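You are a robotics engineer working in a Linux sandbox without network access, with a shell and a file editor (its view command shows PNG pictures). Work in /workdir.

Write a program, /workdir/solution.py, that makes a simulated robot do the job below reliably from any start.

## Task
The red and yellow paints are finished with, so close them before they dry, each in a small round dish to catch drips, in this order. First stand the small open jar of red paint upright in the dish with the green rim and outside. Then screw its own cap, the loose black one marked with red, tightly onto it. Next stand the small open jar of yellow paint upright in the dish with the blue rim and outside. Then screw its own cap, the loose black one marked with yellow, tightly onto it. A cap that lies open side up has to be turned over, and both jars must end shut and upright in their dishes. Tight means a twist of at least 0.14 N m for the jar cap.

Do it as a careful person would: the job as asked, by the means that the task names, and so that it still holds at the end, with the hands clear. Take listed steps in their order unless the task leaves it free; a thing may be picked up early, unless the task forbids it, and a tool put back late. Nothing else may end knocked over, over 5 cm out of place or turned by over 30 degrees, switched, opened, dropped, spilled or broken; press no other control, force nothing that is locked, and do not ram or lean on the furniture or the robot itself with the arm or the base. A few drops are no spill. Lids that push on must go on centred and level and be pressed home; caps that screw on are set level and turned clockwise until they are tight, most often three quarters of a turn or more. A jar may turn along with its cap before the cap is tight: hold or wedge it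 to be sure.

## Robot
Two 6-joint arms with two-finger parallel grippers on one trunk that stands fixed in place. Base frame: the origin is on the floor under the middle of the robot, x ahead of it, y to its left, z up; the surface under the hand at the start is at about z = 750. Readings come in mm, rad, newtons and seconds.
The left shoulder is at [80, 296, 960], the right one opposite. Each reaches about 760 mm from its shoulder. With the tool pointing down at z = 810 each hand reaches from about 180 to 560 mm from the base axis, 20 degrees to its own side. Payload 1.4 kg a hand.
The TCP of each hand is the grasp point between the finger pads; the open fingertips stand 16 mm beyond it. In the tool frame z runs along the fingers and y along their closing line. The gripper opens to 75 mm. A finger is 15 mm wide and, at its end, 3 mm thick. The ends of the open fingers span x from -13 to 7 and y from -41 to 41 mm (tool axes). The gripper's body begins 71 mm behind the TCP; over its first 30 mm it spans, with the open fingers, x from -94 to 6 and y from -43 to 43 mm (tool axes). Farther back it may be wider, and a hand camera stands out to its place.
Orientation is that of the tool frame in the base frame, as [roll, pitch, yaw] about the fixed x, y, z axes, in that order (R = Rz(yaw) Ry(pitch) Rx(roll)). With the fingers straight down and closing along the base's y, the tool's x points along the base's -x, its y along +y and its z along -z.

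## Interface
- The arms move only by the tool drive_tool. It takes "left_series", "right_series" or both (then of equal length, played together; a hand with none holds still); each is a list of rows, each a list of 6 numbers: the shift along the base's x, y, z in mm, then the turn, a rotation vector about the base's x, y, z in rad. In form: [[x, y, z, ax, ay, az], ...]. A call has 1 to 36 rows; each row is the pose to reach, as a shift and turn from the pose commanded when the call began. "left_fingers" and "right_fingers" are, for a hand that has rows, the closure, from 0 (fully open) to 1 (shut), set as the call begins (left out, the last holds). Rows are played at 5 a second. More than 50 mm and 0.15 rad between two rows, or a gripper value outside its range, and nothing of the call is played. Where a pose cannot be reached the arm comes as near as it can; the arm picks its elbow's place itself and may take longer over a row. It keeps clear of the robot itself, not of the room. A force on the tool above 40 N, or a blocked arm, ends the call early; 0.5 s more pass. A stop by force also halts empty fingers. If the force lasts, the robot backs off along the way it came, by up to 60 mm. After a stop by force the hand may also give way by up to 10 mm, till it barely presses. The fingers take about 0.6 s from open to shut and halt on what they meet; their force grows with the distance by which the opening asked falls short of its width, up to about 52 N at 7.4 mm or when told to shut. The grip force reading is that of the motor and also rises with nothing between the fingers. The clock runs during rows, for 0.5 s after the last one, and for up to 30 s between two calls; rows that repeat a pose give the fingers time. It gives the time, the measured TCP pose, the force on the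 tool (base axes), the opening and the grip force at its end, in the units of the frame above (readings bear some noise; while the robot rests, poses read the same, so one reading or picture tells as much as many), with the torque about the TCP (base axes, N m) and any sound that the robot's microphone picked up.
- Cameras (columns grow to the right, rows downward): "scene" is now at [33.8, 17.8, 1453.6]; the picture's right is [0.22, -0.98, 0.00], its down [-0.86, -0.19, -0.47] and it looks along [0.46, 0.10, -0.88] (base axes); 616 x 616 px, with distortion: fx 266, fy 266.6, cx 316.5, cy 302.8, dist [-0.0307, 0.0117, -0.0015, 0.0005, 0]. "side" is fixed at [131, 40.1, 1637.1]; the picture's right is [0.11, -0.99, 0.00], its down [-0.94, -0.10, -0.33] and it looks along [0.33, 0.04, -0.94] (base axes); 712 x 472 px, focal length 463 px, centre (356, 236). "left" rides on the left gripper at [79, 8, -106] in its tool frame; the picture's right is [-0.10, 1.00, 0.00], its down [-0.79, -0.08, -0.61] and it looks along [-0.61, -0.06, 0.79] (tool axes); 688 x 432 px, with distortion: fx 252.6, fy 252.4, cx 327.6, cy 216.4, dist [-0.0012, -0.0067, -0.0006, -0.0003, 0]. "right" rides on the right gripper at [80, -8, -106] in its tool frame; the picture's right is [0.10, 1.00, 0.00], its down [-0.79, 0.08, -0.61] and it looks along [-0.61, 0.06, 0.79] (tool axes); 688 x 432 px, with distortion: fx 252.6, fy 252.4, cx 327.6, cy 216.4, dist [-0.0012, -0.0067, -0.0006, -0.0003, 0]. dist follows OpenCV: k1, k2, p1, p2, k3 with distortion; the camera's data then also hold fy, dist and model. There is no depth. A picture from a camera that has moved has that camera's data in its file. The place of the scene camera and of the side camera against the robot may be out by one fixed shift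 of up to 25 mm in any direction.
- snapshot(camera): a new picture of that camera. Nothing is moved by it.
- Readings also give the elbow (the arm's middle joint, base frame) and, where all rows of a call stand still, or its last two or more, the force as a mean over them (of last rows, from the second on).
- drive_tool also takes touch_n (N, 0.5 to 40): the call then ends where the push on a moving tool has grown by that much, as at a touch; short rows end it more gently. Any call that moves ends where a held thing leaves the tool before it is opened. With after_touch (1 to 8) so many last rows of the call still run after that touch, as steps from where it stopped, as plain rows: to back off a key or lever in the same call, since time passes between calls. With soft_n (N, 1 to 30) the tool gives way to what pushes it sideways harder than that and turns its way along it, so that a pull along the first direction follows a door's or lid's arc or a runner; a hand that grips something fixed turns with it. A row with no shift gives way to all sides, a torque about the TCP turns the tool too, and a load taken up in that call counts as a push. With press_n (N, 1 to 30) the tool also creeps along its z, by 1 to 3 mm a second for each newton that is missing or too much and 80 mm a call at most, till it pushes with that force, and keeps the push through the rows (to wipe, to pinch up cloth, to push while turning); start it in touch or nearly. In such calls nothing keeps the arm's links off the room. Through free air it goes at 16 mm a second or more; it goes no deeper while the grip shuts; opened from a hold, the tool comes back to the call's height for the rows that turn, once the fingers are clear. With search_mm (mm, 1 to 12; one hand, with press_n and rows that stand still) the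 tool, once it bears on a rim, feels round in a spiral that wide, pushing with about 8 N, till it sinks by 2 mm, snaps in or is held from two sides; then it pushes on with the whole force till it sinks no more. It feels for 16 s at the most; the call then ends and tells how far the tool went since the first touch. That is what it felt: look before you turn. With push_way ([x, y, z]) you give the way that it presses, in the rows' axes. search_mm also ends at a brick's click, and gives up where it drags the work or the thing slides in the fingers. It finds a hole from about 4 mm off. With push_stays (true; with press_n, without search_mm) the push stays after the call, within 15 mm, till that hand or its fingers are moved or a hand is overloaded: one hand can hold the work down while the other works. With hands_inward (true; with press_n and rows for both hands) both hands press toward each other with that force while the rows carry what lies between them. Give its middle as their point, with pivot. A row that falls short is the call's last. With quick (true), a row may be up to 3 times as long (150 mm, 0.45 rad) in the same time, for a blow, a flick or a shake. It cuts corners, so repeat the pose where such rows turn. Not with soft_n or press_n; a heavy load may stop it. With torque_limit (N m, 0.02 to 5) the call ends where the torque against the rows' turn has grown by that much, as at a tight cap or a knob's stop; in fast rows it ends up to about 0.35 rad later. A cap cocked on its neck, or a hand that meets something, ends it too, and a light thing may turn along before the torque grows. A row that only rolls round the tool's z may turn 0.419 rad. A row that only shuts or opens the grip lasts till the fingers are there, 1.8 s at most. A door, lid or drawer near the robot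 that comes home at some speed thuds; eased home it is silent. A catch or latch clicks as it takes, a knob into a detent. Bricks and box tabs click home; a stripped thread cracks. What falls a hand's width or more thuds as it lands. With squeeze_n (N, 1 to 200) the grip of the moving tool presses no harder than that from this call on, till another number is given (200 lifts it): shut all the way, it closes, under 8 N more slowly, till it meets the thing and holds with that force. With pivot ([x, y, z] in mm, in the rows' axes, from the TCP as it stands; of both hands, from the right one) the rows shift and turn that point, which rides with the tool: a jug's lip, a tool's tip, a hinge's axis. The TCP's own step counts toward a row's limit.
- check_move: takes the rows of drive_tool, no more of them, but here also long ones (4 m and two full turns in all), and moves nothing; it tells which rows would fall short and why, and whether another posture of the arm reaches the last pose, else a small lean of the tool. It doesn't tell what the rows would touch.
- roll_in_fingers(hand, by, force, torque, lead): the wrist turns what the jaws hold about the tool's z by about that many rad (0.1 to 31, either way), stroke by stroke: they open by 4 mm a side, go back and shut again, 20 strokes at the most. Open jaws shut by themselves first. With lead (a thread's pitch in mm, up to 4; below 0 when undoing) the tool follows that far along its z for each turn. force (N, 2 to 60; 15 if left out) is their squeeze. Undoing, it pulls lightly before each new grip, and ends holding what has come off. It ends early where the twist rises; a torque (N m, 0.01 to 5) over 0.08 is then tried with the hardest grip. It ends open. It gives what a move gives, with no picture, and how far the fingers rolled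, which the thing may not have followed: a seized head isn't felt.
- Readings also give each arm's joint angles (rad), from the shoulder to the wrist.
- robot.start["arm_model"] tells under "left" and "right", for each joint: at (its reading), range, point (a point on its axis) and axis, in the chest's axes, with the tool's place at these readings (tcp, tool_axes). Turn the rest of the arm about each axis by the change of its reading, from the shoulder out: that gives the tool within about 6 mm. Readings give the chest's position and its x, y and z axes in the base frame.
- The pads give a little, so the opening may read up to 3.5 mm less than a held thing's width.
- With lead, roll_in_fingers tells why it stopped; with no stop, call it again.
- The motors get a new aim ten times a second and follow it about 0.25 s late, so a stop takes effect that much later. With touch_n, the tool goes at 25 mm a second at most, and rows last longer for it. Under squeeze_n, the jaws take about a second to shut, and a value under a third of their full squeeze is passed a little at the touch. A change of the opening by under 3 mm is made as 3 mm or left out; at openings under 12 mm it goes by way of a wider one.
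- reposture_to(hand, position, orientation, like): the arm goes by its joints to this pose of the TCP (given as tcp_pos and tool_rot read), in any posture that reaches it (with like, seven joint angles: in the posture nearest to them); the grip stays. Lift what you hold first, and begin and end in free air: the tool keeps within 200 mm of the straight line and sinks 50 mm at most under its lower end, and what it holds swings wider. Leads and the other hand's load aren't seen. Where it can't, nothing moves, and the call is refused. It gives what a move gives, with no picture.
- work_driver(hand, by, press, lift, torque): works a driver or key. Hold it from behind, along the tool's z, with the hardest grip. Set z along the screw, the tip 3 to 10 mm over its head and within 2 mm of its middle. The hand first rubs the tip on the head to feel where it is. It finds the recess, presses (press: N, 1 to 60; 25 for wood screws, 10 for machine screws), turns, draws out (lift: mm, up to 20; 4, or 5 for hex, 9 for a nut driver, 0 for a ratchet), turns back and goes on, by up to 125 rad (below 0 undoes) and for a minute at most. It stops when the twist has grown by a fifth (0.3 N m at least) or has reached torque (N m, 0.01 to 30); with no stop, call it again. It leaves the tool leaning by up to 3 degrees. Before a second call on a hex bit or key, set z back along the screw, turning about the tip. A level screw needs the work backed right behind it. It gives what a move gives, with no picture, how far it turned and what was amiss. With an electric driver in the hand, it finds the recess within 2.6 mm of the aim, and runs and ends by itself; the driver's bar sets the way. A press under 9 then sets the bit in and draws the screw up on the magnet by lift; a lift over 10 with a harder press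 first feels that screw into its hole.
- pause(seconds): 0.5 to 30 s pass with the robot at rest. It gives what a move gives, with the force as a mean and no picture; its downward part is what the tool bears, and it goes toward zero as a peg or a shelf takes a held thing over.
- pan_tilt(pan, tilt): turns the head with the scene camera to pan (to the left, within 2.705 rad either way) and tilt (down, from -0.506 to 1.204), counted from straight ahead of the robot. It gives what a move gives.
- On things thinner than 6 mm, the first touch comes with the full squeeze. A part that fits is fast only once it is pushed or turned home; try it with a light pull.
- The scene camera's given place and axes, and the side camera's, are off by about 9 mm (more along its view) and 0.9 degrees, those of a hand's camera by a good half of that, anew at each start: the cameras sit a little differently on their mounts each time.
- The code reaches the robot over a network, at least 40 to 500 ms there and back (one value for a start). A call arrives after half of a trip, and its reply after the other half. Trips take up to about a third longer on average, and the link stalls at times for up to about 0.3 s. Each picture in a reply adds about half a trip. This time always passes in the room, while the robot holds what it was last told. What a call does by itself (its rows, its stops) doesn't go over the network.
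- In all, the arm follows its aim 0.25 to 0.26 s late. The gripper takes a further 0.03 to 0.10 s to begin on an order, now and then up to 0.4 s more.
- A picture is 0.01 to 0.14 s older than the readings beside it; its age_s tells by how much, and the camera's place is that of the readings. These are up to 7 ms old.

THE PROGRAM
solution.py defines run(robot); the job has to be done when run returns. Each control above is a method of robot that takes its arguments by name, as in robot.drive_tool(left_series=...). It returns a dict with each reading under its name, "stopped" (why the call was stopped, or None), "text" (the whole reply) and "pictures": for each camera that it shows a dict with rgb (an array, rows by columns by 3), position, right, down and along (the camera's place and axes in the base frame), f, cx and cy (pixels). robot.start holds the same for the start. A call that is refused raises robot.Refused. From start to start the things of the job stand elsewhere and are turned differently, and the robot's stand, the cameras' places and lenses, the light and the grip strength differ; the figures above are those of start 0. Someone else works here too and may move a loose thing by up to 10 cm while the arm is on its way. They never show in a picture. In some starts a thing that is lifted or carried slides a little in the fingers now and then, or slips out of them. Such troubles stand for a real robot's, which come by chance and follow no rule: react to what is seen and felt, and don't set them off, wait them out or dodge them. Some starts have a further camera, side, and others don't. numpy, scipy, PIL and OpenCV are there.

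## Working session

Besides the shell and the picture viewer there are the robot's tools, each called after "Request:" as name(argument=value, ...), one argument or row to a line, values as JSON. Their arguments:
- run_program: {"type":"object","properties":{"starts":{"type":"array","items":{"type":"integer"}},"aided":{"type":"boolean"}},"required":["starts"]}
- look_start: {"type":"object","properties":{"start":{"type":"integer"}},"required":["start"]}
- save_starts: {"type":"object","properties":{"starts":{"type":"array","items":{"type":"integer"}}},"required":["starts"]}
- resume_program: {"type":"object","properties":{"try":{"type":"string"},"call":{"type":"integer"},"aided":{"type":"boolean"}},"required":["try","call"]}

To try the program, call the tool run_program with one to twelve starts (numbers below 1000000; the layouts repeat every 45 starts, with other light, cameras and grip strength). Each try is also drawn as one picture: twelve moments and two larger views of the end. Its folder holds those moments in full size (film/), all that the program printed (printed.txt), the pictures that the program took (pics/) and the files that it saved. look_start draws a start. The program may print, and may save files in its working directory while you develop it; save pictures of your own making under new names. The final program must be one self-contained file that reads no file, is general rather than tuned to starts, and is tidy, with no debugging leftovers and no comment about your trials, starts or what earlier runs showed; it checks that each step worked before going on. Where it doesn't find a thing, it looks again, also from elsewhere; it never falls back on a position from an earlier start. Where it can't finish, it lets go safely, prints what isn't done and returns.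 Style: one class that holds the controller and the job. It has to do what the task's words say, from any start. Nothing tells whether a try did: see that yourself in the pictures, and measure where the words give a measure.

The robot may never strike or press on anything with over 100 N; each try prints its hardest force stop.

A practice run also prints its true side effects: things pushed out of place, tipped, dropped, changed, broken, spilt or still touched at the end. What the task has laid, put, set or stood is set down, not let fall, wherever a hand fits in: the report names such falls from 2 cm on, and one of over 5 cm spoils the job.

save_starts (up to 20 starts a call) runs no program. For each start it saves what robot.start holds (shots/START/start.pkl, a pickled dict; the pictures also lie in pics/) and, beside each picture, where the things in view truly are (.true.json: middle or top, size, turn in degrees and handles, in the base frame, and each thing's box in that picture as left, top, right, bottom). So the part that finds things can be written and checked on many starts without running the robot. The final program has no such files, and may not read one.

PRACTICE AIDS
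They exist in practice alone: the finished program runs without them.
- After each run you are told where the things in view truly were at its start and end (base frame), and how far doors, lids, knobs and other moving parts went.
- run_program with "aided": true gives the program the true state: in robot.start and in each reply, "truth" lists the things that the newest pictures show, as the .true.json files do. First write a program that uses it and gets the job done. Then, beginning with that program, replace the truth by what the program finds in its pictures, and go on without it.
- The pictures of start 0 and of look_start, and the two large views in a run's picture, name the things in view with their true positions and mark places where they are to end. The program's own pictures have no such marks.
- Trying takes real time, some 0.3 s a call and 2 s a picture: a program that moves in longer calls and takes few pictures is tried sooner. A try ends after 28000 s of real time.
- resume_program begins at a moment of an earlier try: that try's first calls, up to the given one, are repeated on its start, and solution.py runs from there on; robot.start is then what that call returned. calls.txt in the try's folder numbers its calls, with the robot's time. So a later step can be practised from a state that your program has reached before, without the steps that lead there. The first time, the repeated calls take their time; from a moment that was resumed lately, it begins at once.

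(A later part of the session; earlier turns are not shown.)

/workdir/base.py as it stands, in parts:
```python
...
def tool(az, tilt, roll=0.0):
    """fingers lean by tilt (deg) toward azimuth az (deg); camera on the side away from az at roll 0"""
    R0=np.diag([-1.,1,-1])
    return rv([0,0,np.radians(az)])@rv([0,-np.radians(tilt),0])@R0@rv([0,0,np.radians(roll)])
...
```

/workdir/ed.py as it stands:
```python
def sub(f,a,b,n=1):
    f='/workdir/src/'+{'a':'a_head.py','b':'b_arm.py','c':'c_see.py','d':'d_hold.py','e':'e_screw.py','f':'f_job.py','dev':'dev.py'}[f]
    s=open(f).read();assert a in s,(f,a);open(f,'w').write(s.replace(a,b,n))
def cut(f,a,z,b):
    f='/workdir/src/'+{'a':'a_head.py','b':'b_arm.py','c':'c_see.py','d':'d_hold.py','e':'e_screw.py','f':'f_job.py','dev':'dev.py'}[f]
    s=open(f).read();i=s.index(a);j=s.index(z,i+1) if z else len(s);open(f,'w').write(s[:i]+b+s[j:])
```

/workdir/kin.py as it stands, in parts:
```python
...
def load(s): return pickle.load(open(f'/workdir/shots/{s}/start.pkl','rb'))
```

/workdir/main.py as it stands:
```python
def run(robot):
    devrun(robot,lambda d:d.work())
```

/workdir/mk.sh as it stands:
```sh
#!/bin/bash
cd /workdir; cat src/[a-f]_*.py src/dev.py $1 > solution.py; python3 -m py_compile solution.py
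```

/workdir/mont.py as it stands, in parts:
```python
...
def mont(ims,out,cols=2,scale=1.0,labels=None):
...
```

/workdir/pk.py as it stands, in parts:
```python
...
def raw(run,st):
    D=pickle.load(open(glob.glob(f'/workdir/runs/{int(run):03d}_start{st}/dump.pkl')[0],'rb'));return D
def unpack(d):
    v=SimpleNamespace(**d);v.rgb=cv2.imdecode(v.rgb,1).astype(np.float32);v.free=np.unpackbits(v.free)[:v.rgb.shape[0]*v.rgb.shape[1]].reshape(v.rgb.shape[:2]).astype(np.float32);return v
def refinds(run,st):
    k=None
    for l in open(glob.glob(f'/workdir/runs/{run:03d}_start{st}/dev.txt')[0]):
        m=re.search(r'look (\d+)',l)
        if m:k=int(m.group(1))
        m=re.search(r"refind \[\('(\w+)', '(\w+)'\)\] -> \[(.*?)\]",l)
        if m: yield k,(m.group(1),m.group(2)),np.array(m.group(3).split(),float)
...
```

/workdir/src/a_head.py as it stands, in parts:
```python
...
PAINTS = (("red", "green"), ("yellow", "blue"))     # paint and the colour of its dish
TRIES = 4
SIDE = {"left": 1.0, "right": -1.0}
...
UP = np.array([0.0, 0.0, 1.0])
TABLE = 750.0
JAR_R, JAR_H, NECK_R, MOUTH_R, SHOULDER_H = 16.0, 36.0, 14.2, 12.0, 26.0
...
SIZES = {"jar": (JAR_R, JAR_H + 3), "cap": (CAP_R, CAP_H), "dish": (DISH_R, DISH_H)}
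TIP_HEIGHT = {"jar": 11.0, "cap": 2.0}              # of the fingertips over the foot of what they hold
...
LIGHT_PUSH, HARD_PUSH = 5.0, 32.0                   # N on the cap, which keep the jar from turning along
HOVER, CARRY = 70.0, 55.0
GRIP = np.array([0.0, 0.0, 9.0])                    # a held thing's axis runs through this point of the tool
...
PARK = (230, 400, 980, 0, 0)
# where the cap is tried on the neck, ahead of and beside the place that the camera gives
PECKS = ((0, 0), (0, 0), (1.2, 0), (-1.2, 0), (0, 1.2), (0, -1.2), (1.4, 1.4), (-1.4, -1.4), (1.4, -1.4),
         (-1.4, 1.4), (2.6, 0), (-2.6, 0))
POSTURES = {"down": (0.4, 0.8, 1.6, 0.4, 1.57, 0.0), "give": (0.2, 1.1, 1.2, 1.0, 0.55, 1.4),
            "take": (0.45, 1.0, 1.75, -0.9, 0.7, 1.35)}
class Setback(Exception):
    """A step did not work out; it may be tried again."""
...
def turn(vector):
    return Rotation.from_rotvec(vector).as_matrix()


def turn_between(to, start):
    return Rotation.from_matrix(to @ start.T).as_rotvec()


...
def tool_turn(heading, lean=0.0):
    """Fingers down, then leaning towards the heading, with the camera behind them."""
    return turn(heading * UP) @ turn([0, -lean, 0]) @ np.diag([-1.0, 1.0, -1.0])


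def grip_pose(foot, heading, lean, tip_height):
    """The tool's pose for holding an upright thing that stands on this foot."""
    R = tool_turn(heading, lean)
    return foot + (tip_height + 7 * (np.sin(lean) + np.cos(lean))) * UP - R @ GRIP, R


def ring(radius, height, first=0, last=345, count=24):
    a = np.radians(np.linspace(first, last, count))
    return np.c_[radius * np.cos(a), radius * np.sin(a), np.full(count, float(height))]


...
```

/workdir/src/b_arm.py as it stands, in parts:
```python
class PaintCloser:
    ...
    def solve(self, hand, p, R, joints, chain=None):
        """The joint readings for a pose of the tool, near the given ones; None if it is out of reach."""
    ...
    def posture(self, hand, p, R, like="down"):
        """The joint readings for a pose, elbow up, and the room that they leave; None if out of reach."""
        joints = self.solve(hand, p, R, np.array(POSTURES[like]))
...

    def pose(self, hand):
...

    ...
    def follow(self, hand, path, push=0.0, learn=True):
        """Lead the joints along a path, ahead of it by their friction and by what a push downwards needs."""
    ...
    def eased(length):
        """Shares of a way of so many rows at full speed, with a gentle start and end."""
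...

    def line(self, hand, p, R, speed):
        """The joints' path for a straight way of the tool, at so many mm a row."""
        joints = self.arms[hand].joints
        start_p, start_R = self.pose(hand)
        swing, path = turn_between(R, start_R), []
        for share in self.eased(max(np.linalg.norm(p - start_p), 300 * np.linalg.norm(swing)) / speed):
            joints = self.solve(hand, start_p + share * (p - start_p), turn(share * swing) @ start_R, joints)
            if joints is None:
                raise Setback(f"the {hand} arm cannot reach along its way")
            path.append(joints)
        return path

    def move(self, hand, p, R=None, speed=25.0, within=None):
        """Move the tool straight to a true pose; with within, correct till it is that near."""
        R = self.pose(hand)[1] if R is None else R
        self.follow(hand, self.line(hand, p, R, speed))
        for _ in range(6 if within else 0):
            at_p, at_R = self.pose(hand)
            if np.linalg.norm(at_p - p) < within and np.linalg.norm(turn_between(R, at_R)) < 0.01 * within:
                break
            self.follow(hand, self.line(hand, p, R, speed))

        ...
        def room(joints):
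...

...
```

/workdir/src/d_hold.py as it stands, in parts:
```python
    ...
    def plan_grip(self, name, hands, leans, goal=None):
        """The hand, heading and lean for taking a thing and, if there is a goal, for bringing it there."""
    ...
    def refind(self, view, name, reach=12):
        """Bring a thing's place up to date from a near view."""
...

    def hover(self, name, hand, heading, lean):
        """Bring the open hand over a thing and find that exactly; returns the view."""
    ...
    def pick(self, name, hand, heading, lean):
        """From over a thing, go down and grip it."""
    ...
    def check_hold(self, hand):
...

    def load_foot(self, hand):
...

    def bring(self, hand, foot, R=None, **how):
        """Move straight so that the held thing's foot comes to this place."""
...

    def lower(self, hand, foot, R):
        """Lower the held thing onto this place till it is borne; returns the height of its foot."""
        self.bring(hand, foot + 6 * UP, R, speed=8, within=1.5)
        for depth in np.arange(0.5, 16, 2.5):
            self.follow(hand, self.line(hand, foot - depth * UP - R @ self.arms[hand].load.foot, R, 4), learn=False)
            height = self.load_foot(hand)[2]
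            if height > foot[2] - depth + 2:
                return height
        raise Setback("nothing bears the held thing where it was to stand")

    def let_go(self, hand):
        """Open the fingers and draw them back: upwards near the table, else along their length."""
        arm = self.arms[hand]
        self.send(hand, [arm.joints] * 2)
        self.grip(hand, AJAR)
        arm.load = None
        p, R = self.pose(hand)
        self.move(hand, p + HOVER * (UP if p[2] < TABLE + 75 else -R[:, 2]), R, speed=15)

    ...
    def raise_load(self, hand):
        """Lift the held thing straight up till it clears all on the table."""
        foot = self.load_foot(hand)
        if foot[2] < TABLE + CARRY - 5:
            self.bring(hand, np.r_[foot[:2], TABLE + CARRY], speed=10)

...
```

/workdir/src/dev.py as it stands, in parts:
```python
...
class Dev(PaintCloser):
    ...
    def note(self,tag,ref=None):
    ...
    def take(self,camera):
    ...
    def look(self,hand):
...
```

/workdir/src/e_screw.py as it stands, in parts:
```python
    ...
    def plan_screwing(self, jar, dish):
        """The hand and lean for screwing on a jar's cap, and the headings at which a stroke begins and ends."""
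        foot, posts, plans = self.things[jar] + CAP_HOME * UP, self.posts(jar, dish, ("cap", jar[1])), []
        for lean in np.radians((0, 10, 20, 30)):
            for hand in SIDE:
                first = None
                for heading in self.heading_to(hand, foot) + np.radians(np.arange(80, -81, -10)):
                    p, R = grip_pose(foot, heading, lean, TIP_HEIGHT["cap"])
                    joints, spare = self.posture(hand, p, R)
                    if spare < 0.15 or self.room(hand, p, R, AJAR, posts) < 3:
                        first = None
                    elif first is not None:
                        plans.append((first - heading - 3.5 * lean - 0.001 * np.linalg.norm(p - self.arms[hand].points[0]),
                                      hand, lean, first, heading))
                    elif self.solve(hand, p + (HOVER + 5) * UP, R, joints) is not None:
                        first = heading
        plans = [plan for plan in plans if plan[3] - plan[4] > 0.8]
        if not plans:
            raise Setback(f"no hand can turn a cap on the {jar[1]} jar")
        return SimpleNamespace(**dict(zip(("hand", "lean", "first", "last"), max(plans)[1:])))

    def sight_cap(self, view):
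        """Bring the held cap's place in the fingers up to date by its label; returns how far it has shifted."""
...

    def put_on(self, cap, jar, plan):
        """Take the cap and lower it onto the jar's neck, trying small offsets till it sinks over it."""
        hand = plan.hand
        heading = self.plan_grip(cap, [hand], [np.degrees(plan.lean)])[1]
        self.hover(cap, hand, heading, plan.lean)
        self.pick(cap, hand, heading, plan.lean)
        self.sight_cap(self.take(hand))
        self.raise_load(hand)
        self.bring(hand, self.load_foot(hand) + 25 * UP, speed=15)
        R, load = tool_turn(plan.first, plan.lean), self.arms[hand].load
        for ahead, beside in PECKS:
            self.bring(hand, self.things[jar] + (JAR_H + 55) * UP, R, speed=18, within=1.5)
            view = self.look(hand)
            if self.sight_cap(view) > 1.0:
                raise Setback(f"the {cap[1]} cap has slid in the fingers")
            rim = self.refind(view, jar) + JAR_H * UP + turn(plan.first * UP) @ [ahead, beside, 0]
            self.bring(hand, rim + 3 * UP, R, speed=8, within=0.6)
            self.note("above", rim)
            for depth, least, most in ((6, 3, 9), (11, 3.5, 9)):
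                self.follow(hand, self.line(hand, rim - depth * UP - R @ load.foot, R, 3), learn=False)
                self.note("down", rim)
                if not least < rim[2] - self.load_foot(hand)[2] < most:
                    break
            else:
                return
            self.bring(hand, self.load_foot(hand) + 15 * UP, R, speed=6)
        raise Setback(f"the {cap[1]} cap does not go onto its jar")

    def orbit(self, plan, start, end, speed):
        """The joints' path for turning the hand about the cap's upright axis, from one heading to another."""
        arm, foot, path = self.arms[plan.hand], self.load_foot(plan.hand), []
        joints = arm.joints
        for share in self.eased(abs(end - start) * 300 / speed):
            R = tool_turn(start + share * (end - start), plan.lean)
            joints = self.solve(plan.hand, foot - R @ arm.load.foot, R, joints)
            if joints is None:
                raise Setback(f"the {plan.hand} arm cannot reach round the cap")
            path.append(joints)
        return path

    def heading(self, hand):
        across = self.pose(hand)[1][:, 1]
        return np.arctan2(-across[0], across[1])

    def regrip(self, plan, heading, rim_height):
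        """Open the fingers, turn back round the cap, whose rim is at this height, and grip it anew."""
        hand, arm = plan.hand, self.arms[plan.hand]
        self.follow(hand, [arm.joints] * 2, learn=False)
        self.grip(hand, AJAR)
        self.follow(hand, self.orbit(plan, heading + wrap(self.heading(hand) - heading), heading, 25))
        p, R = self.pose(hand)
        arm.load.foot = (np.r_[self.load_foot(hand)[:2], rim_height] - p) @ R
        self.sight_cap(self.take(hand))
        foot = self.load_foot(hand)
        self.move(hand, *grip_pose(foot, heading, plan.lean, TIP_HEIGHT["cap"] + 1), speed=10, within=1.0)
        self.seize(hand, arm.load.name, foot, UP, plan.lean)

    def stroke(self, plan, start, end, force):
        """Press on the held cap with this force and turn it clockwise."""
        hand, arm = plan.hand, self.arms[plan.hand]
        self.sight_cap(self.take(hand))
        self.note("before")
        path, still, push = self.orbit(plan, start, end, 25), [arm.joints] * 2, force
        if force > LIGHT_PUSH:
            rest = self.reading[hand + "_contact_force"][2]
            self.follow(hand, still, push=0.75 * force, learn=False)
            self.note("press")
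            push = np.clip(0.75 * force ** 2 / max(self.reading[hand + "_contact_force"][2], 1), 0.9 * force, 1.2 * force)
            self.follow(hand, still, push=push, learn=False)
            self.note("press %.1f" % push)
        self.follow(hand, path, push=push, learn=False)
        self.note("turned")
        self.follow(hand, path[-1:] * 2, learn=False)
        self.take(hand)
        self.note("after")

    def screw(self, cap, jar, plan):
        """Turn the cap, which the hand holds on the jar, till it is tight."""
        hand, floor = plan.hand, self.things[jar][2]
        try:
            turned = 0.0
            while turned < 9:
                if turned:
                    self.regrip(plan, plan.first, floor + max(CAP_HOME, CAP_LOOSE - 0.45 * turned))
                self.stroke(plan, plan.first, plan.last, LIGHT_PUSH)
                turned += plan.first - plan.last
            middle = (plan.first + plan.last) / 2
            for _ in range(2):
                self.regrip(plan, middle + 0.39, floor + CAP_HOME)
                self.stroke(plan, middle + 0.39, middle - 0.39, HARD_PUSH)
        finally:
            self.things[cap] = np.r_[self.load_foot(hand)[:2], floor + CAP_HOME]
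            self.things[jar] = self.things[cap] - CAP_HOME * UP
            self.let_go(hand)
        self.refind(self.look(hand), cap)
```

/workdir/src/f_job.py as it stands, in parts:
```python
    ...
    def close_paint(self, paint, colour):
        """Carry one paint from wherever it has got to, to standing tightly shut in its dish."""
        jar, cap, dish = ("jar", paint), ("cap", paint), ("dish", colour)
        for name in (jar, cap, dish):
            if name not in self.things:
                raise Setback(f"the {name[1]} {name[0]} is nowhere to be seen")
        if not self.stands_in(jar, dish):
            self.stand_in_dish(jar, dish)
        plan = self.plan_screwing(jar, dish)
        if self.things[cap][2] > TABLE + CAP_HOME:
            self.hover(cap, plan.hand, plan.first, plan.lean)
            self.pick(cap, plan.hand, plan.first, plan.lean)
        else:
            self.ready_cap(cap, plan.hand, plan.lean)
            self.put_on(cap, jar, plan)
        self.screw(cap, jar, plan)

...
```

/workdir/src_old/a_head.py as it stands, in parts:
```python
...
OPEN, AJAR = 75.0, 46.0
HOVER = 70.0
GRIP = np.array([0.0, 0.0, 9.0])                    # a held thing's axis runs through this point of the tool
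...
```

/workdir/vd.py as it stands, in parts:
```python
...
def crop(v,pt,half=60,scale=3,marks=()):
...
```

```bash
cd /workdir; grep -v "look\|refind\|plan\|sight" runs/024_start0/dev.txt | sed -E 's/ v[0-9]+ REL -?[0-9]+//; s/ i [0-9,]+ y-?[0-9]+ t0//; s/hd [-0-9.]+ //; s/roll.*//' | cut -c1-220 | head -50
```

```text
 230.0 pick [('cap', 'red'), 'left', np.float64(-0.6762987140886572), 0.0] -> None cpu 0.3
 246.0 OFF (2, 0)
 247.5   low c 318,180,801 y-93 t20 j 322,183,776 y-42 t0 [-5.23 -2.39  1.76] tilt [-17.3  -9. ] F [0.1, 1.1, 1.7] 
 249.1   hook c 322,181,801 y-94 t20 j 324,183,776 y-42 t0 [-0.54 -0.05  1.09] tilt [-17.1  -8.9] F [-2.7, 1.7, 1.3] 
 252.5   level c 327,185,794 y-95 t0 j 327,185,776 y-43 t0 [ 2.15  2.25 -5.81] tilt [ 0.5 -0.1] F [-2.9, 0.0, 0.0] 
 254.1   down c 327,185,794 y-95 t0 j 327,185,776 y-44 t0 [ 1.75  1.44 -6.23] tilt [0.4 0. ] F [-0.1, 0.9, 5.3] 
 259.5   off c 329,186,811 y-61 t1 j 329,186,793 y-12 t1 [ 3.42  3.05 11.11] tilt [-0.1  0.3] F [-0.2, 0.8, -2.9] 
 263.4 Traceback (most recent call last):
  File "solution.py", line 1357, in devrun
    try: f(d)
         ~^^^
  File "solution.py", line 1384, in f
        ~~~~~~~~^^^^^^^
  File "solution.py", line 1364, in g
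    r=getattr(PaintCloser,n)(self,*a,**k)
    raise Setback(f"the {name[1]} {name[0]} is not where it was")
<run_path>.Setback: the red jar is not where it was
```

```bash
cd /workdir; grep -n "yellow\|blue" runs/022_start10/dev.txt | cut -c1-170 | head -16;  cat > /tmp/a.py <<'E'
from pk import *
D=raw(22,10);ims=[]
for k,n,foot in refinds(22,10):
    if n[0]=='dish' or (n==('jar','yellow') and len(ims)<5):
        v=unpack(D['views'][k]);r,h=SIZES[n[0]];ims.append(crop(v,foot+20*UP,100,2.2,[(foot+ring(r,h,count=36),(255,0,255))]));print(k,n,foot,[(t['name'],t['centre']) for t in v.truth if np.linalg.norm(np.array(t['centre'])[:2]-foot[:2])<30])
mont(ims,'v/a.png',4,1)
E
./py /tmp/a.py
```

```text
6:  61.4 find_within ['dish', 'blue'] -> [ 411.11 -100.33  750.  ] cpu 2.0
7:  61.4 find_within ['cap', 'yellow', array([391.11, 432.11]), array([-120.33,  -79.33]), 786.0] -> None cpu 0.0
8:  61.4 find_within ['jar', 'yellow', array([391.11, 432.11]), array([-120.33,  -79.33]), 758.0] -> None cpu 0.0
9:  61.4 find_within ['jar', 'yellow'] -> [613.33 -55.17 750.  ] cpu 2.6
10:  61.4 find_within ['cap', 'yellow'] -> [616.17  65.83 750.  ] cpu 4.6
135: 515.4 plan_grip [('jar', 'yellow'), (0, 15, 25, 35, 40, 45, 50), ('dish', 'blue')] -> ['right', np.float64(-0.1071756612912112), np.float64(0.6981317007977318)] cpu 
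137: 530.8 refind [('jar', 'yellow')] -> [613.84 -54.71 750.  ] cpu 0.0
139: 533.0 refind [('jar', 'yellow')] -> [613.37 -54.96 750.  ] cpu 0.0
140: 537.9 pick [('jar', 'yellow'), 'right', np.float64(-0.1071756612912112), np.float64(0.6981317007977318)] -> None cpu 0.3
142: 544.4 refind [('dish', 'blue')] -> [411.86 -99.37 750.  ] cpu 0.0
145: 564.0 refind [('jar', 'yellow')] -> [423.32 -92.09 758.  ] cpu 0.0
146: 564.0 stand_in_dish [('jar', 'yellow'), ('dish', 'blue')] -> None cpu 6.3
147: 564.0 plan_screwing [('jar', 'yellow'), ('dish', 'blue')] -> namespace(hand='right', lean=np.float64(0.0), first=np.float64(1.915823916169823), last=np.float64(-0.87
148: 564.0 plan_grip [('cap', 'yellow'), (30, 35, 40, 45)] -> ['left', np.float64(-0.39866176658321506), np.float64(0.6108652381980153)] cpu 2.8
150: 579.0 refind [('cap', 'yellow')] -> [616.63  66.13 750.  ] cpu 0.0
152: 582.9 refind [('cap', 'yellow')] -> [616.1   67.03 750.  ] cpu 0.1
15 ('dish', 'green') [266.71 146.17 750.  ] []
56 ('jar', 'yellow') [613.84 -54.71 750.  ] [('paint jar', [603.0, -65.0, 768.0]), ('paint jar', [639.0, -64.0, 768.0])]
57 ('jar', 'yellow') [613.37 -54.96 750.  ] [('paint jar', [603.0, -65.0, 768.0]), ('paint jar', [639.0, -64.0, 768.0])]
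58 ('dish', 'blue') [411.86 -99.37 750.  ] [('paint jar', [403.0, -106.0, 828.0]), ('mixing dish', [400.0, -106.0, 765.0])]
59 ('jar', 'yellow') [423.32 -92.09 758.  ] [('paint jar', [412.0, -98.0, 776.0]), ('mixing dish', [401.0, -106.0, 765.0])]
```

View /workdir/v/a.png

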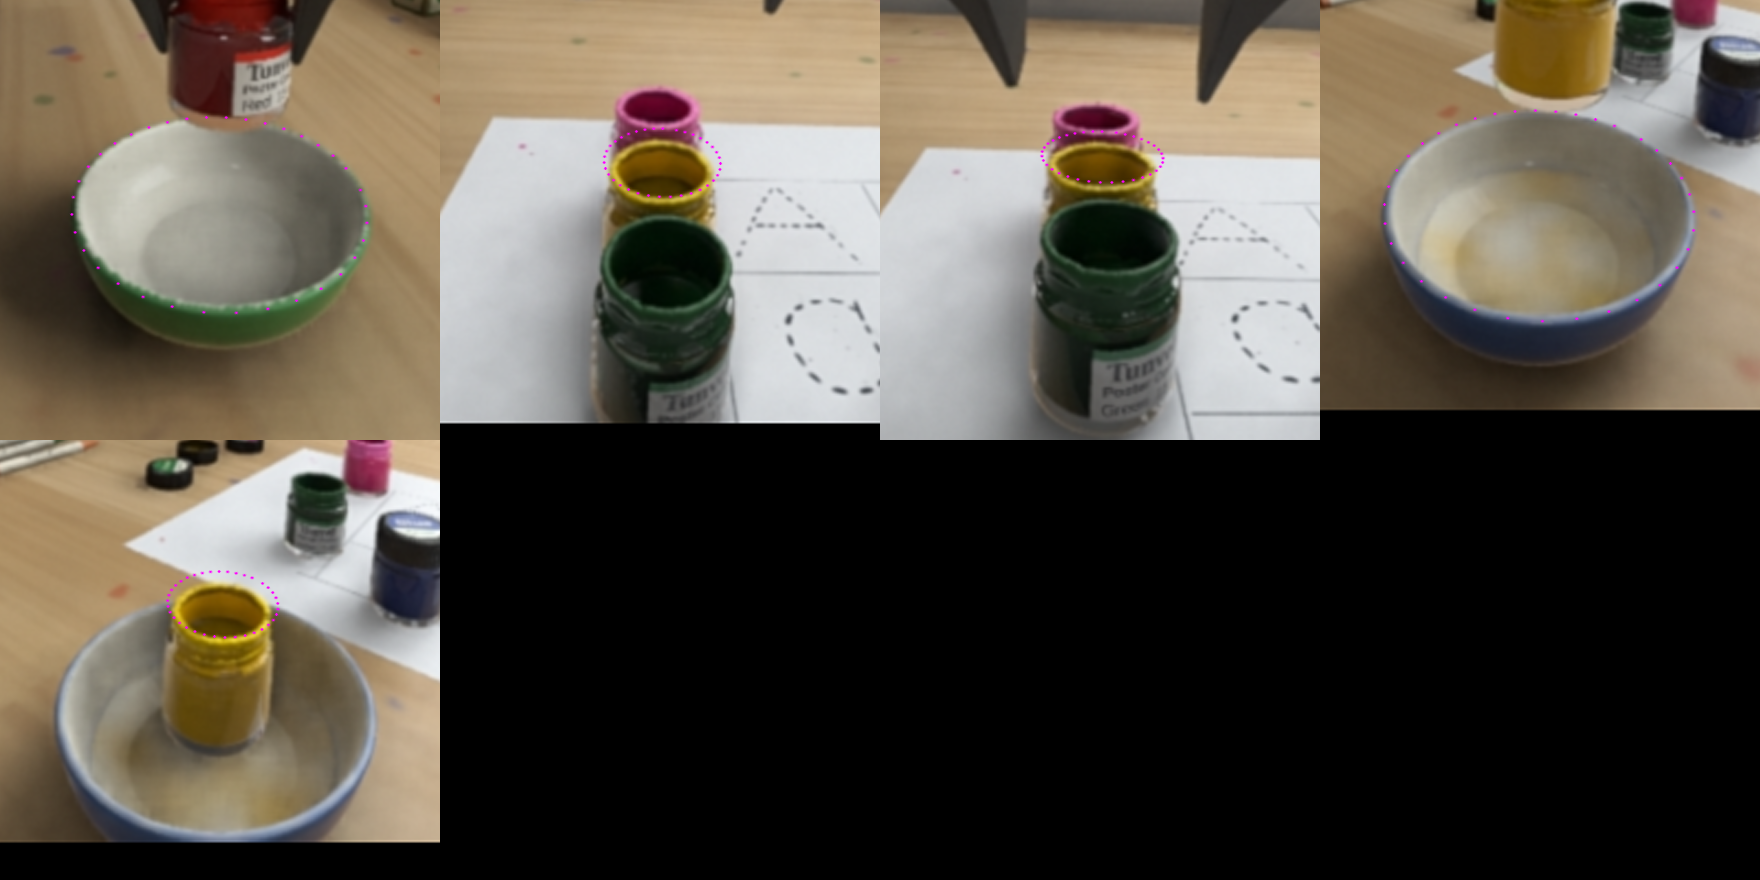

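```bash
cd /workdir; sed -n 141,145p runs/022_start10/dev.txt | cut -c1-200;  cat > /tmp/a.py <<'E'
from pk import *
D=raw(22,10)
for t in D['trk']:
    if 540<t['t']<565: print(t['t'],t['hand'],t['q'].round(2),((t['aim']-t['q'])*1000).round(),t['pose'][0].round(1),np.degrees(np.arccos(-t['pose'][1][2,2])).round(1),t['F'],t['w'])
print(D['views'][58]['load'])
E
./py /tmp/a.py
```

```text
 544.4   look 58 right spots 15 14 d [ 1.03 -1.46  0.29] [-0.06  0.02  0.03]
 544.4 refind [('dish', 'blue')] -> [411.86 -99.37 750.  ] cpu 0.0
 559.3 lower ['right', array([411.86, -99.37, 758.  ])] -> 769.9695469483842 cpu 0.1
 564.0   look 59 right spots 14 13 d [-0.09  0.24  0.12] [0.03 0.05 0.12]
 564.0 refind [('jar', 'yellow')] -> [423.32 -92.09 758.  ] cpu 0.0
540.5 right [0.49 1.06 0.94 0.62 1.97 0.48] [  2. -27.  -0.  -7.   2.   3.] [604.2 -55.7 824.8] 39.2 [0.1, 0.0, -3.6] 27.1
544.4 right [ 0.52  0.22  2.24  0.03  1.6  -0.01] [  2. -12.   8. -17.  -8.  -1.] [ 407.1 -102.7  852.2] 40.2 [4.3, 1.6, -0.9] 27.1
547.7 right [ 0.52  0.39  2.3  -0.23  1.6  -0.01] [ 2. 24. 13.  0. -6. -4.] [412.9 -98.  799.7] 41.6 [-1.2, -1.0, 5.4] 26.9
549.3 right [ 0.52  0.39  2.31 -0.24  1.59 -0.01] [ 2. 28. 12. 20. -3. -0.] [412.8 -97.8 799.6] 41.9 [-0.9, 0.0, 7.3] 26.9
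550.9 right [ 0.52  0.39  2.31 -0.24  1.6   0.  ] [ 2. 31. 13. 26.  4.  6.] [413.2 -98.4 799.5] 41.9 [-1.5, -1.4, 5.8] 26.9
552.4 right [ 0.52  0.39  2.31 -0.24  1.6   0.  ] [  1.  35.  13.  34. -10.   5.] [413.  -98.1 799.4] 42.0 [-2.7, -1.5, 6.5] 26.9
554.0 right [ 0.52  0.39  2.31 -0.24  1.6   0.  ] [ -3.  38.  11.  40. -12.   4.] [413.3 -98.4 799.3] 42.1 [-1.9, -0.1, 7.6] 26.9
555.6 right [ 0.52  0.4   2.31 -0.24  1.6   0.  ] [ -0.  41.  12.  42. -11.   4.] [413.8 -99.  799.3] 42.1 [-3.2, -2.0, 7.0] 26.9
557.1 right [ 0.52  0.4   2.31 -0.25  1.6   0.  ] [  0.  43.  12.  44. -11.   5.] [413.3 -97.6 799.2] 42.2 [-1.1, -1.3, 8.4] 26.9
559.3 right [ 0.52  0.41  2.31 -0.26  1.6   0.  ] [ -1.  59.  18.  35. -11.   3.] [415.9 -97.1 798.1] 42.7 [-5.2, -1.8, 14.9] 26.9
560.3 right [ 0.52  0.4   2.31 -0.27  1.6   0.01] [-3.  2. -4. 10. -2. -2.] [416.3 -95.8 799.3] 43.2 [-0.3, -0.7, 1.7] 26.9
561.6 right [ 0.52  0.4   2.31 -0.26  1.6   0.  ] [-3.  2. -3. -0. -2. -1.] [414.5 -96.8 798.1] 42.7 [0.1, -0.9, -0.1] 46.0
564.0 right [0.52 0.19 2.23 0.05 1.6  0.  ] [ 3. -9. -8.  4. -0.  1.] [410.8 -99.  866.9] 42.0 [-0.1, -1.0, -2.0] 46.0
namespace(name=('jar', 'yellow'), foot=array([13.89, -0.  , 25.46]), axis=array([-0.65,  0.  , -0.76]), lean=np.float64(0.6981317007977318), width=30.6)
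```

```bash
cd /workdir; cat > /tmp/a.py <<'E'
from pk import *
ims=[]
for st in (0,1,2,10):
  D=raw(22,st)
  for k,n,foot in refinds(22,st):
    if n[0]=='dish':
        v=unpack(D['views'][k]);L=v.load;R=v.R@v.mount[1].T;p=v.p-R@v.mount[0];f=p+R@L.foot
        ims.append(crop(v,f+20*UP,80,2.3,[(f+ring(14.2,36),(255,0,255)),(f+ring(15.5,0),(0,255,0))]));print(st,k,f-foot,v.width,L.width,[(t['name'],t['centre'],t['tilt']) for t in v.truth if np.linalg.norm(np.array(t['centre'])[:2]-foot[:2])<30])
  print([(t['t'],t['w']) for t in D['trk'] if 535<t['t']<545 and st==10])
mont(ims,'v/a.png',5,1)
E
./py /tmp/a.py
```

```text
0 15 [ 0.63 -3.67 65.08] 30.7 30.4 []
[]
1 15 [-0.36 -5.07 58.75] 30.2 30.2 []
[]
2 15 [ 3.91 -4.98 66.97] 30.3 30.3 []
[]
10 15 [-0.93 -5.28 61.97] 30.7 30.7 []
10 58 [ 1.1  -1.26 74.73] 27.1 30.6 [('paint jar', [403.0, -106.0, 828.0], 1), ('mixing dish', [400.0, -106.0, 765.0], 0)]
[(535.5, 46.3), (537.9, 30.6), (540.5, 27.1), (544.4, 27.1)]
```

View /workdir/v/a.png

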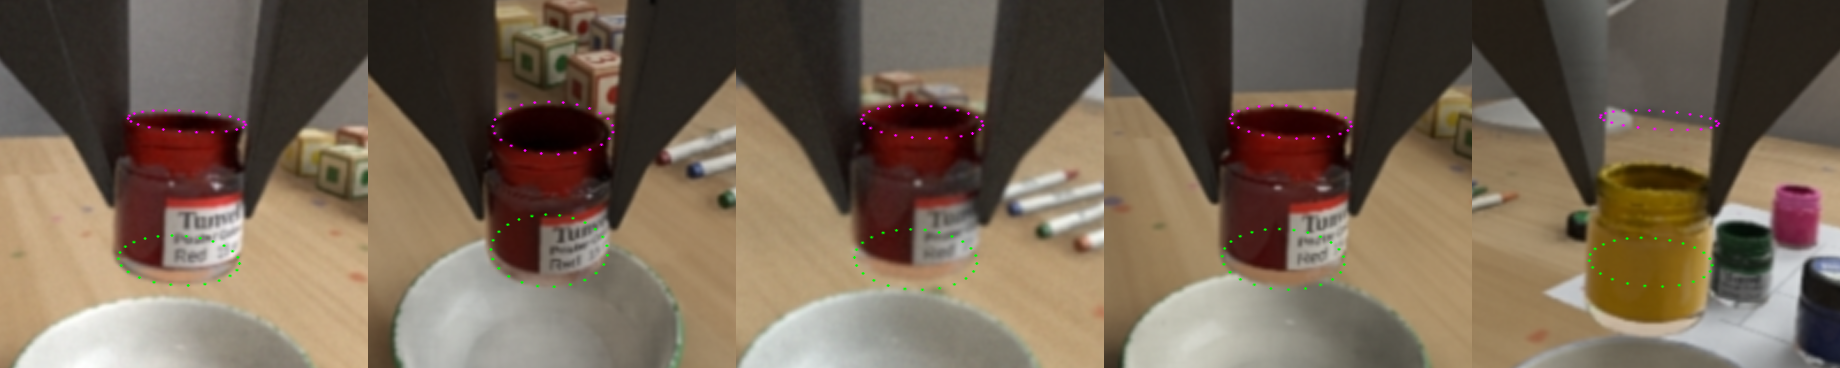

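```bash
cd /workdir; python3 - <<'E'
from ed import *
cut('d','    def lower(','    def let_go','''    def lower(self, hand, foot, R):
        """Lower the held thing onto this place till it is borne, which is sooner if it has slid in the fingers."""
        self.bring(hand, foot + 22 * UP, R, speed=10, within=1.5)
        for height in np.arange(18, -15, -3):
            self.follow(hand, self.line(hand, foot + height * UP - R @ self.arms[hand].load.foot, R, 4), learn=False)
            self.check_hold(hand)
            if self.load_foot(hand)[2] > foot[2] + height + 4:
                return self.load_foot(hand)[2]
        raise Setback("nothing bears the held thing where it was to stand")

''')
sub('a',"HOVER, CARRY = 70.0, 55.0","HOVER = 70.0")
sub('d','''        if foot[2] < TABLE + CARRY - 5:
            self.bring(hand, np.r_[foot[:2], TABLE + CARRY], speed=10)''','''        if foot[2] < TABLE + HOVER - 5:
            self.bring(hand, np.r_[foot[:2], TABLE + HOVER], speed=12)''')
cut('a','# where the cap is tried','POSTURES','''# Hooking a cap onto the neck: its tilt in degrees, and how far the lowest point of its rim is outside of
# the neck and under the neck's top. The light jar is drawn along and so centres itself in the cap.
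HOOK = ((20, 4, -4), (20, 4, 3), (20, -0.5, 3.3), (11, -2, 3.6), (4, -3, 4), (0, -2.5, 5.5), (0, -2, 11))
''')
cut('e','    def put_on(','    def orbit','''    def hook_pose(self, plan, neck, tilt, outside, under):
        """The tool's pose for one stage of hooking the held cap onto a neck whose top is at this place."""
        R, ahead = tool_turn(plan.first, plan.lean + np.radians(tilt)), turn(plan.first * UP)[:, 0]
        foot = neck - (NECK_R + outside) * ahead - under * UP + R @ tool_turn(plan.first, plan.lean).T @ ahead * NECK_R
        return foot - R @ self.arms[plan.hand].load.foot, R

    def put_on(self, cap, jar, plan):
        """Take the cap, hook its rim over the jar's neck at a tilt, and level it so that it sinks on."""
        hand = plan.hand
        heading = self.plan_grip(cap, [hand], [np.degrees(plan.lean)])[1]
        self.hover(cap, hand, heading, plan.lean)
        self.pick(cap, hand, heading, plan.lean)
        self.sight_cap(self.take(hand))
        self.raise_load(hand)
        for _ in range(4):
            self.bring(hand, self.things[jar] + (JAR_H + 55) * UP, tool_turn(plan.first, plan.lean), speed=18, within=1.5)
            view = self.look(hand)
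            if self.sight_cap(view) > 1.0:
                raise Setback(f"the {cap[1]} cap has slid in the fingers")
            neck = self.refind(view, jar) + JAR_H * UP
            self.move(hand, *self.hook_pose(plan, neck, *HOOK[0]), speed=12, within=1.2)
            self.note("above", neck)
            stages = [stage for a, b in zip(HOOK, HOOK[1:]) for stage in np.linspace(a, b, 5)[1:]]
            self.follow(hand, self.path(hand, [self.hook_pose(plan, neck, *stage) for stage in stages]), learn=False)
            self.check_hold(hand)
            self.note("down", neck)
            if 3.5 < neck[2] - self.load_foot(hand)[2] < 9:
                return
            self.bring(hand, self.load_foot(hand) + 15 * UP, speed=6)
        raise Setback(f"the {cap[1]} cap does not go onto its jar")

''')
cut('e','    def orbit(','    def heading(','''    def orbit(self, plan, start, end, shift=np.zeros(3)):
        """The joints' path for turning the hand about the cap's upright axis, which shifts by so much meanwhile."""
        foot, held, poses = self.load_foot(plan.hand), self.arms[plan.hand].load.foot, []
        for share in self.eased(12 * abs(end - start)):
            R = tool_turn(start + share * (end - start), plan.lean)
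            poses.append((foot + share * shift - R @ held, R))
        return self.path(plan.hand, poses)

''')
sub('e',"heading), heading, 25))","heading), heading))")
sub('e',"def stroke(self, plan, start, end, force):","def stroke(self, plan, start, end, force, shift=np.zeros(3)):")
sub('e',"self.orbit(plan, start, end, 25),","self.orbit(plan, start, end, shift),")
sub('e',"                self.stroke(plan, plan.first, plan.last, LIGHT_PUSH)\n","                to_middle = np.clip(self.things[dish] - self.load_foot(hand), -3, 3) * [1, 1, 0]\n                self.stroke(plan, plan.first, plan.last, LIGHT_PUSH, to_middle)\n")
sub('e',"def screw(self, cap, jar, plan)","def screw(self, cap, jar, dish, plan)")
sub('f',"self.screw(cap, jar, plan)","self.screw(cap, jar, dish, plan)")
sub('e',"turned < 9:","turned < 7.5:")
sub('e','''                    elif self.solve(hand, p + (HOVER + 5) * UP, R, joints) is not None:
                        first = heading
''','''                    elif self.solve(hand, p + (HOVER + 5) * UP, R, joints) is not None:
                        p, R = grip_pose(foot + 9 * UP, heading, lean + np.radians(HOOK[0][0]), TIP_HEIGHT["cap"])
                        if self.posture(hand, p, R)[1] > 0.1 and self.room(hand, p, R, 30, posts) > 3:
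                            first = heading
''')
cut('b','    def line(','    def move(','''    def path(self, hand, poses):
        """The joints' path through poses of the tool."""
        path = [self.arms[hand].joints]
        for p, R in poses:
            path.append(self.solve(hand, p, R, path[-1]))
            if path[-1] is None:
                raise Setback(f"the {hand} arm cannot reach along its way")
        return path[1:]

    def line(self, hand, p, R, speed):
        """The joints' path for a straight way of the tool, at so many mm a row."""
        start_p, start_R = self.pose(hand)
        swing = turn_between(R, start_R)
        shares = self.eased(max(np.linalg.norm(p - start_p), 300 * np.linalg.norm(swing)) / speed)
        return self.path(hand, [(start_p + share * (p - start_p), turn(share * swing) @ start_R) for share in shares])

''')
sub('a',"TRIES = 4","TRIES = 3")
E
./mk.sh main.py
```

```text
(no output)
```

Request:
run_program(
  starts=[0,1,2,3],
  aided=true,
)

```text
start 0: the program ran to its end; ended at 839 s after 408 calls; force stops 0; side effects: none; picture: runs/025_start0/film.png
truly, at the start (base frame, mm): 
truly, at the end (base frame, mm): paint jar middle [323.0, 186.0, 776.0], turned 66.0 degrees; mixing dish middle [322.0, 179.0, 765.0], turned 90.0 degrees; paint jar middle [391.0, 39.0, 776.0], turned 101.0 degrees; mixing dish middle [392.0, 32.0, 765.0], turned 175.0 degrees; jar cap middle [323.0, 186.0, 791.0], turned 95.0 degrees; number block middle [545.0, 392.0, 767.0], turned -78.0 degrees; number block middle [549.0, 454.0, 767.0], turned -95.0 degrees; number block middle [549.0, 330.0, 767.0], turned -93.0 degrees; fine brush middle [601.0, -335.0, 759.0], turned 0.0 degrees; thick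 brush middle [601.0, -357.0, 761.0], turned 0.0 degrees; round brush middle [601.0, -313.0, 760.0], turned 0.0 degrees; jar cap middle [391.0, 39.0, 791.0], turned -128.0 degrees
The red paint is shut and stands in its dish.
Setback: the blue dish is not where it was.
The yellow paint is shut and stands in its dish.

start 1: the program ran to its end; ended at 503 s after 234 calls; force stops 0; side effects: jar yellow tipped; jar yellow/cap is still touched; picture: runs/025_start1/film.png
truly, at the start (base frame, mm): 
truly, at the end (base frame, mm): paint jar middle [405.0, 116.0, 776.0], turned 32.0 degrees; mixing dish middle [406.0, 112.0, 765.0], turned 49.0 degrees; paint jar middle [333.0, -137.0, 774.0], turned -46.0 degrees; mixing dish middle [332.0, -142.0, 765.0], turned -132.0 degrees; jar cap middle [210.0, 406.0, 968.0], turned -28.0 degrees; jar cap middle [405.0, 116.0, 791.0], turned 76.0 degrees; number block middle [549.0, 404.0, 767.0], turned -95.0 degrees; number block middle [545.0, 342.0, 767.0], turned -78.0 degrees; number block middle [549.0, 280.0, 767.0], turned -93.0 degrees; fine brush middle [601.0, -385.0, 759.0], turned 0.0 degrees; round brush middle [601.0, -363.0, 760.0], turned 0.0 degrees; thick brush middle [601.0, -407.0, 761.0], turned 0.0 degrees
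The red paint is shut and stands in its dish.
Setback: the left arm cannot reach along its way.
Setback: the right arm cannot reach along its way.
Setback: the right arm cannot reach along its way.
Not done: the yellow paint is not tightly shut in the blue dish.

start 2: the program ran to its end; ended at 539 s after 225 calls; force stops 0; side effects: jar yellow tipped; picture: runs/025_start2/film.png
truly, at the start (base frame, mm): 
truly, at the end (base frame, mm): paint jar middle [393.0, 84.0, 776.0], turned 65.0 degrees; mixing dish middle [392.0, 81.0, 765.0], turned -170.0 degrees; paint jar middle [305.0, -130.0, 774.0], turned -39.0 degrees; mixing dish middle [297.0, -137.0, 765.0], turned 115.0 degrees; number block middle [549.0, 404.0, 767.0], turned -95.0 degrees; number block middle [545.0, 342.0, 767.0], turned -78.0 degrees; jar cap middle [393.0, 84.0, 791.0], turned 74.0 degrees; number block middle [549.0, 280.0, 767.0], turned -93.0 degrees; letter block middle [610.0, 410.0, 767.0], turned -83.0 degrees
The red paint is shut and stands in its dish.
Setback: the yellow jar is not where it was.
Setback: the right arm cannot reach along its way.
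Setback: the right arm cannot reach along its way.
Not done: the yellow paint is not tightly shut in the blue dish.

start 3: the program ran to its end; ended at 1155 s after 558 calls; force stops 0; side effects: none; picture: runs/025_start3/film.png
truly, at the start (base frame, mm): 
truly, at the end (base frame, mm): paint jar middle [397.0, 91.0, 776.0], turned 69.0 degrees; mixing dish middle [395.0, 91.0, 765.0], turned -129.0 degrees; paint jar middle [344.0, -41.0, 776.0], turned 48.0 degrees; mixing dish middle [348.0, -43.0, 765.0], turned -86.0 degrees; number block middle [495.0, 392.0, 767.0], turned -78.0 degrees; number block middle [499.0, 454.0, 767.0], turned -95.0 degrees; number block middle [499.0, 330.0, 767.0], turned -93.0 degrees; fine brush middle [551.0, -335.0, 759.0], turned 0.0 degrees; thick brush middle [551.0, -357.0, 761.0], turned 0.0 degrees; jar cap middle [397.0, 91.0, 791.0], turned 90.0 degrees; round brush middle [551.0, -313.0, 760.0], turned 0.0 degrees; letter block middle [564.0, 398.0, 767.0], turned -99.0 degrees; letter block middle [560.0, 460.0, 767.0], turned -83.0 degrees; letter block middle [560.0, 336.0, 767.0], turned -86.0 degrees; crayon middle [530.0, 255.0, 754.0], turned 3.0 degrees; jar cap middle [344.0, -41.0, 791.0], turned -149.0 degrees
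The red paint is shut and stands in its dish.
Setback: the yellow cap does not go onto its jar.
Setback: the yellow cap does not go onto its jar.
The yellow paint is shut and stands in its dish.
```

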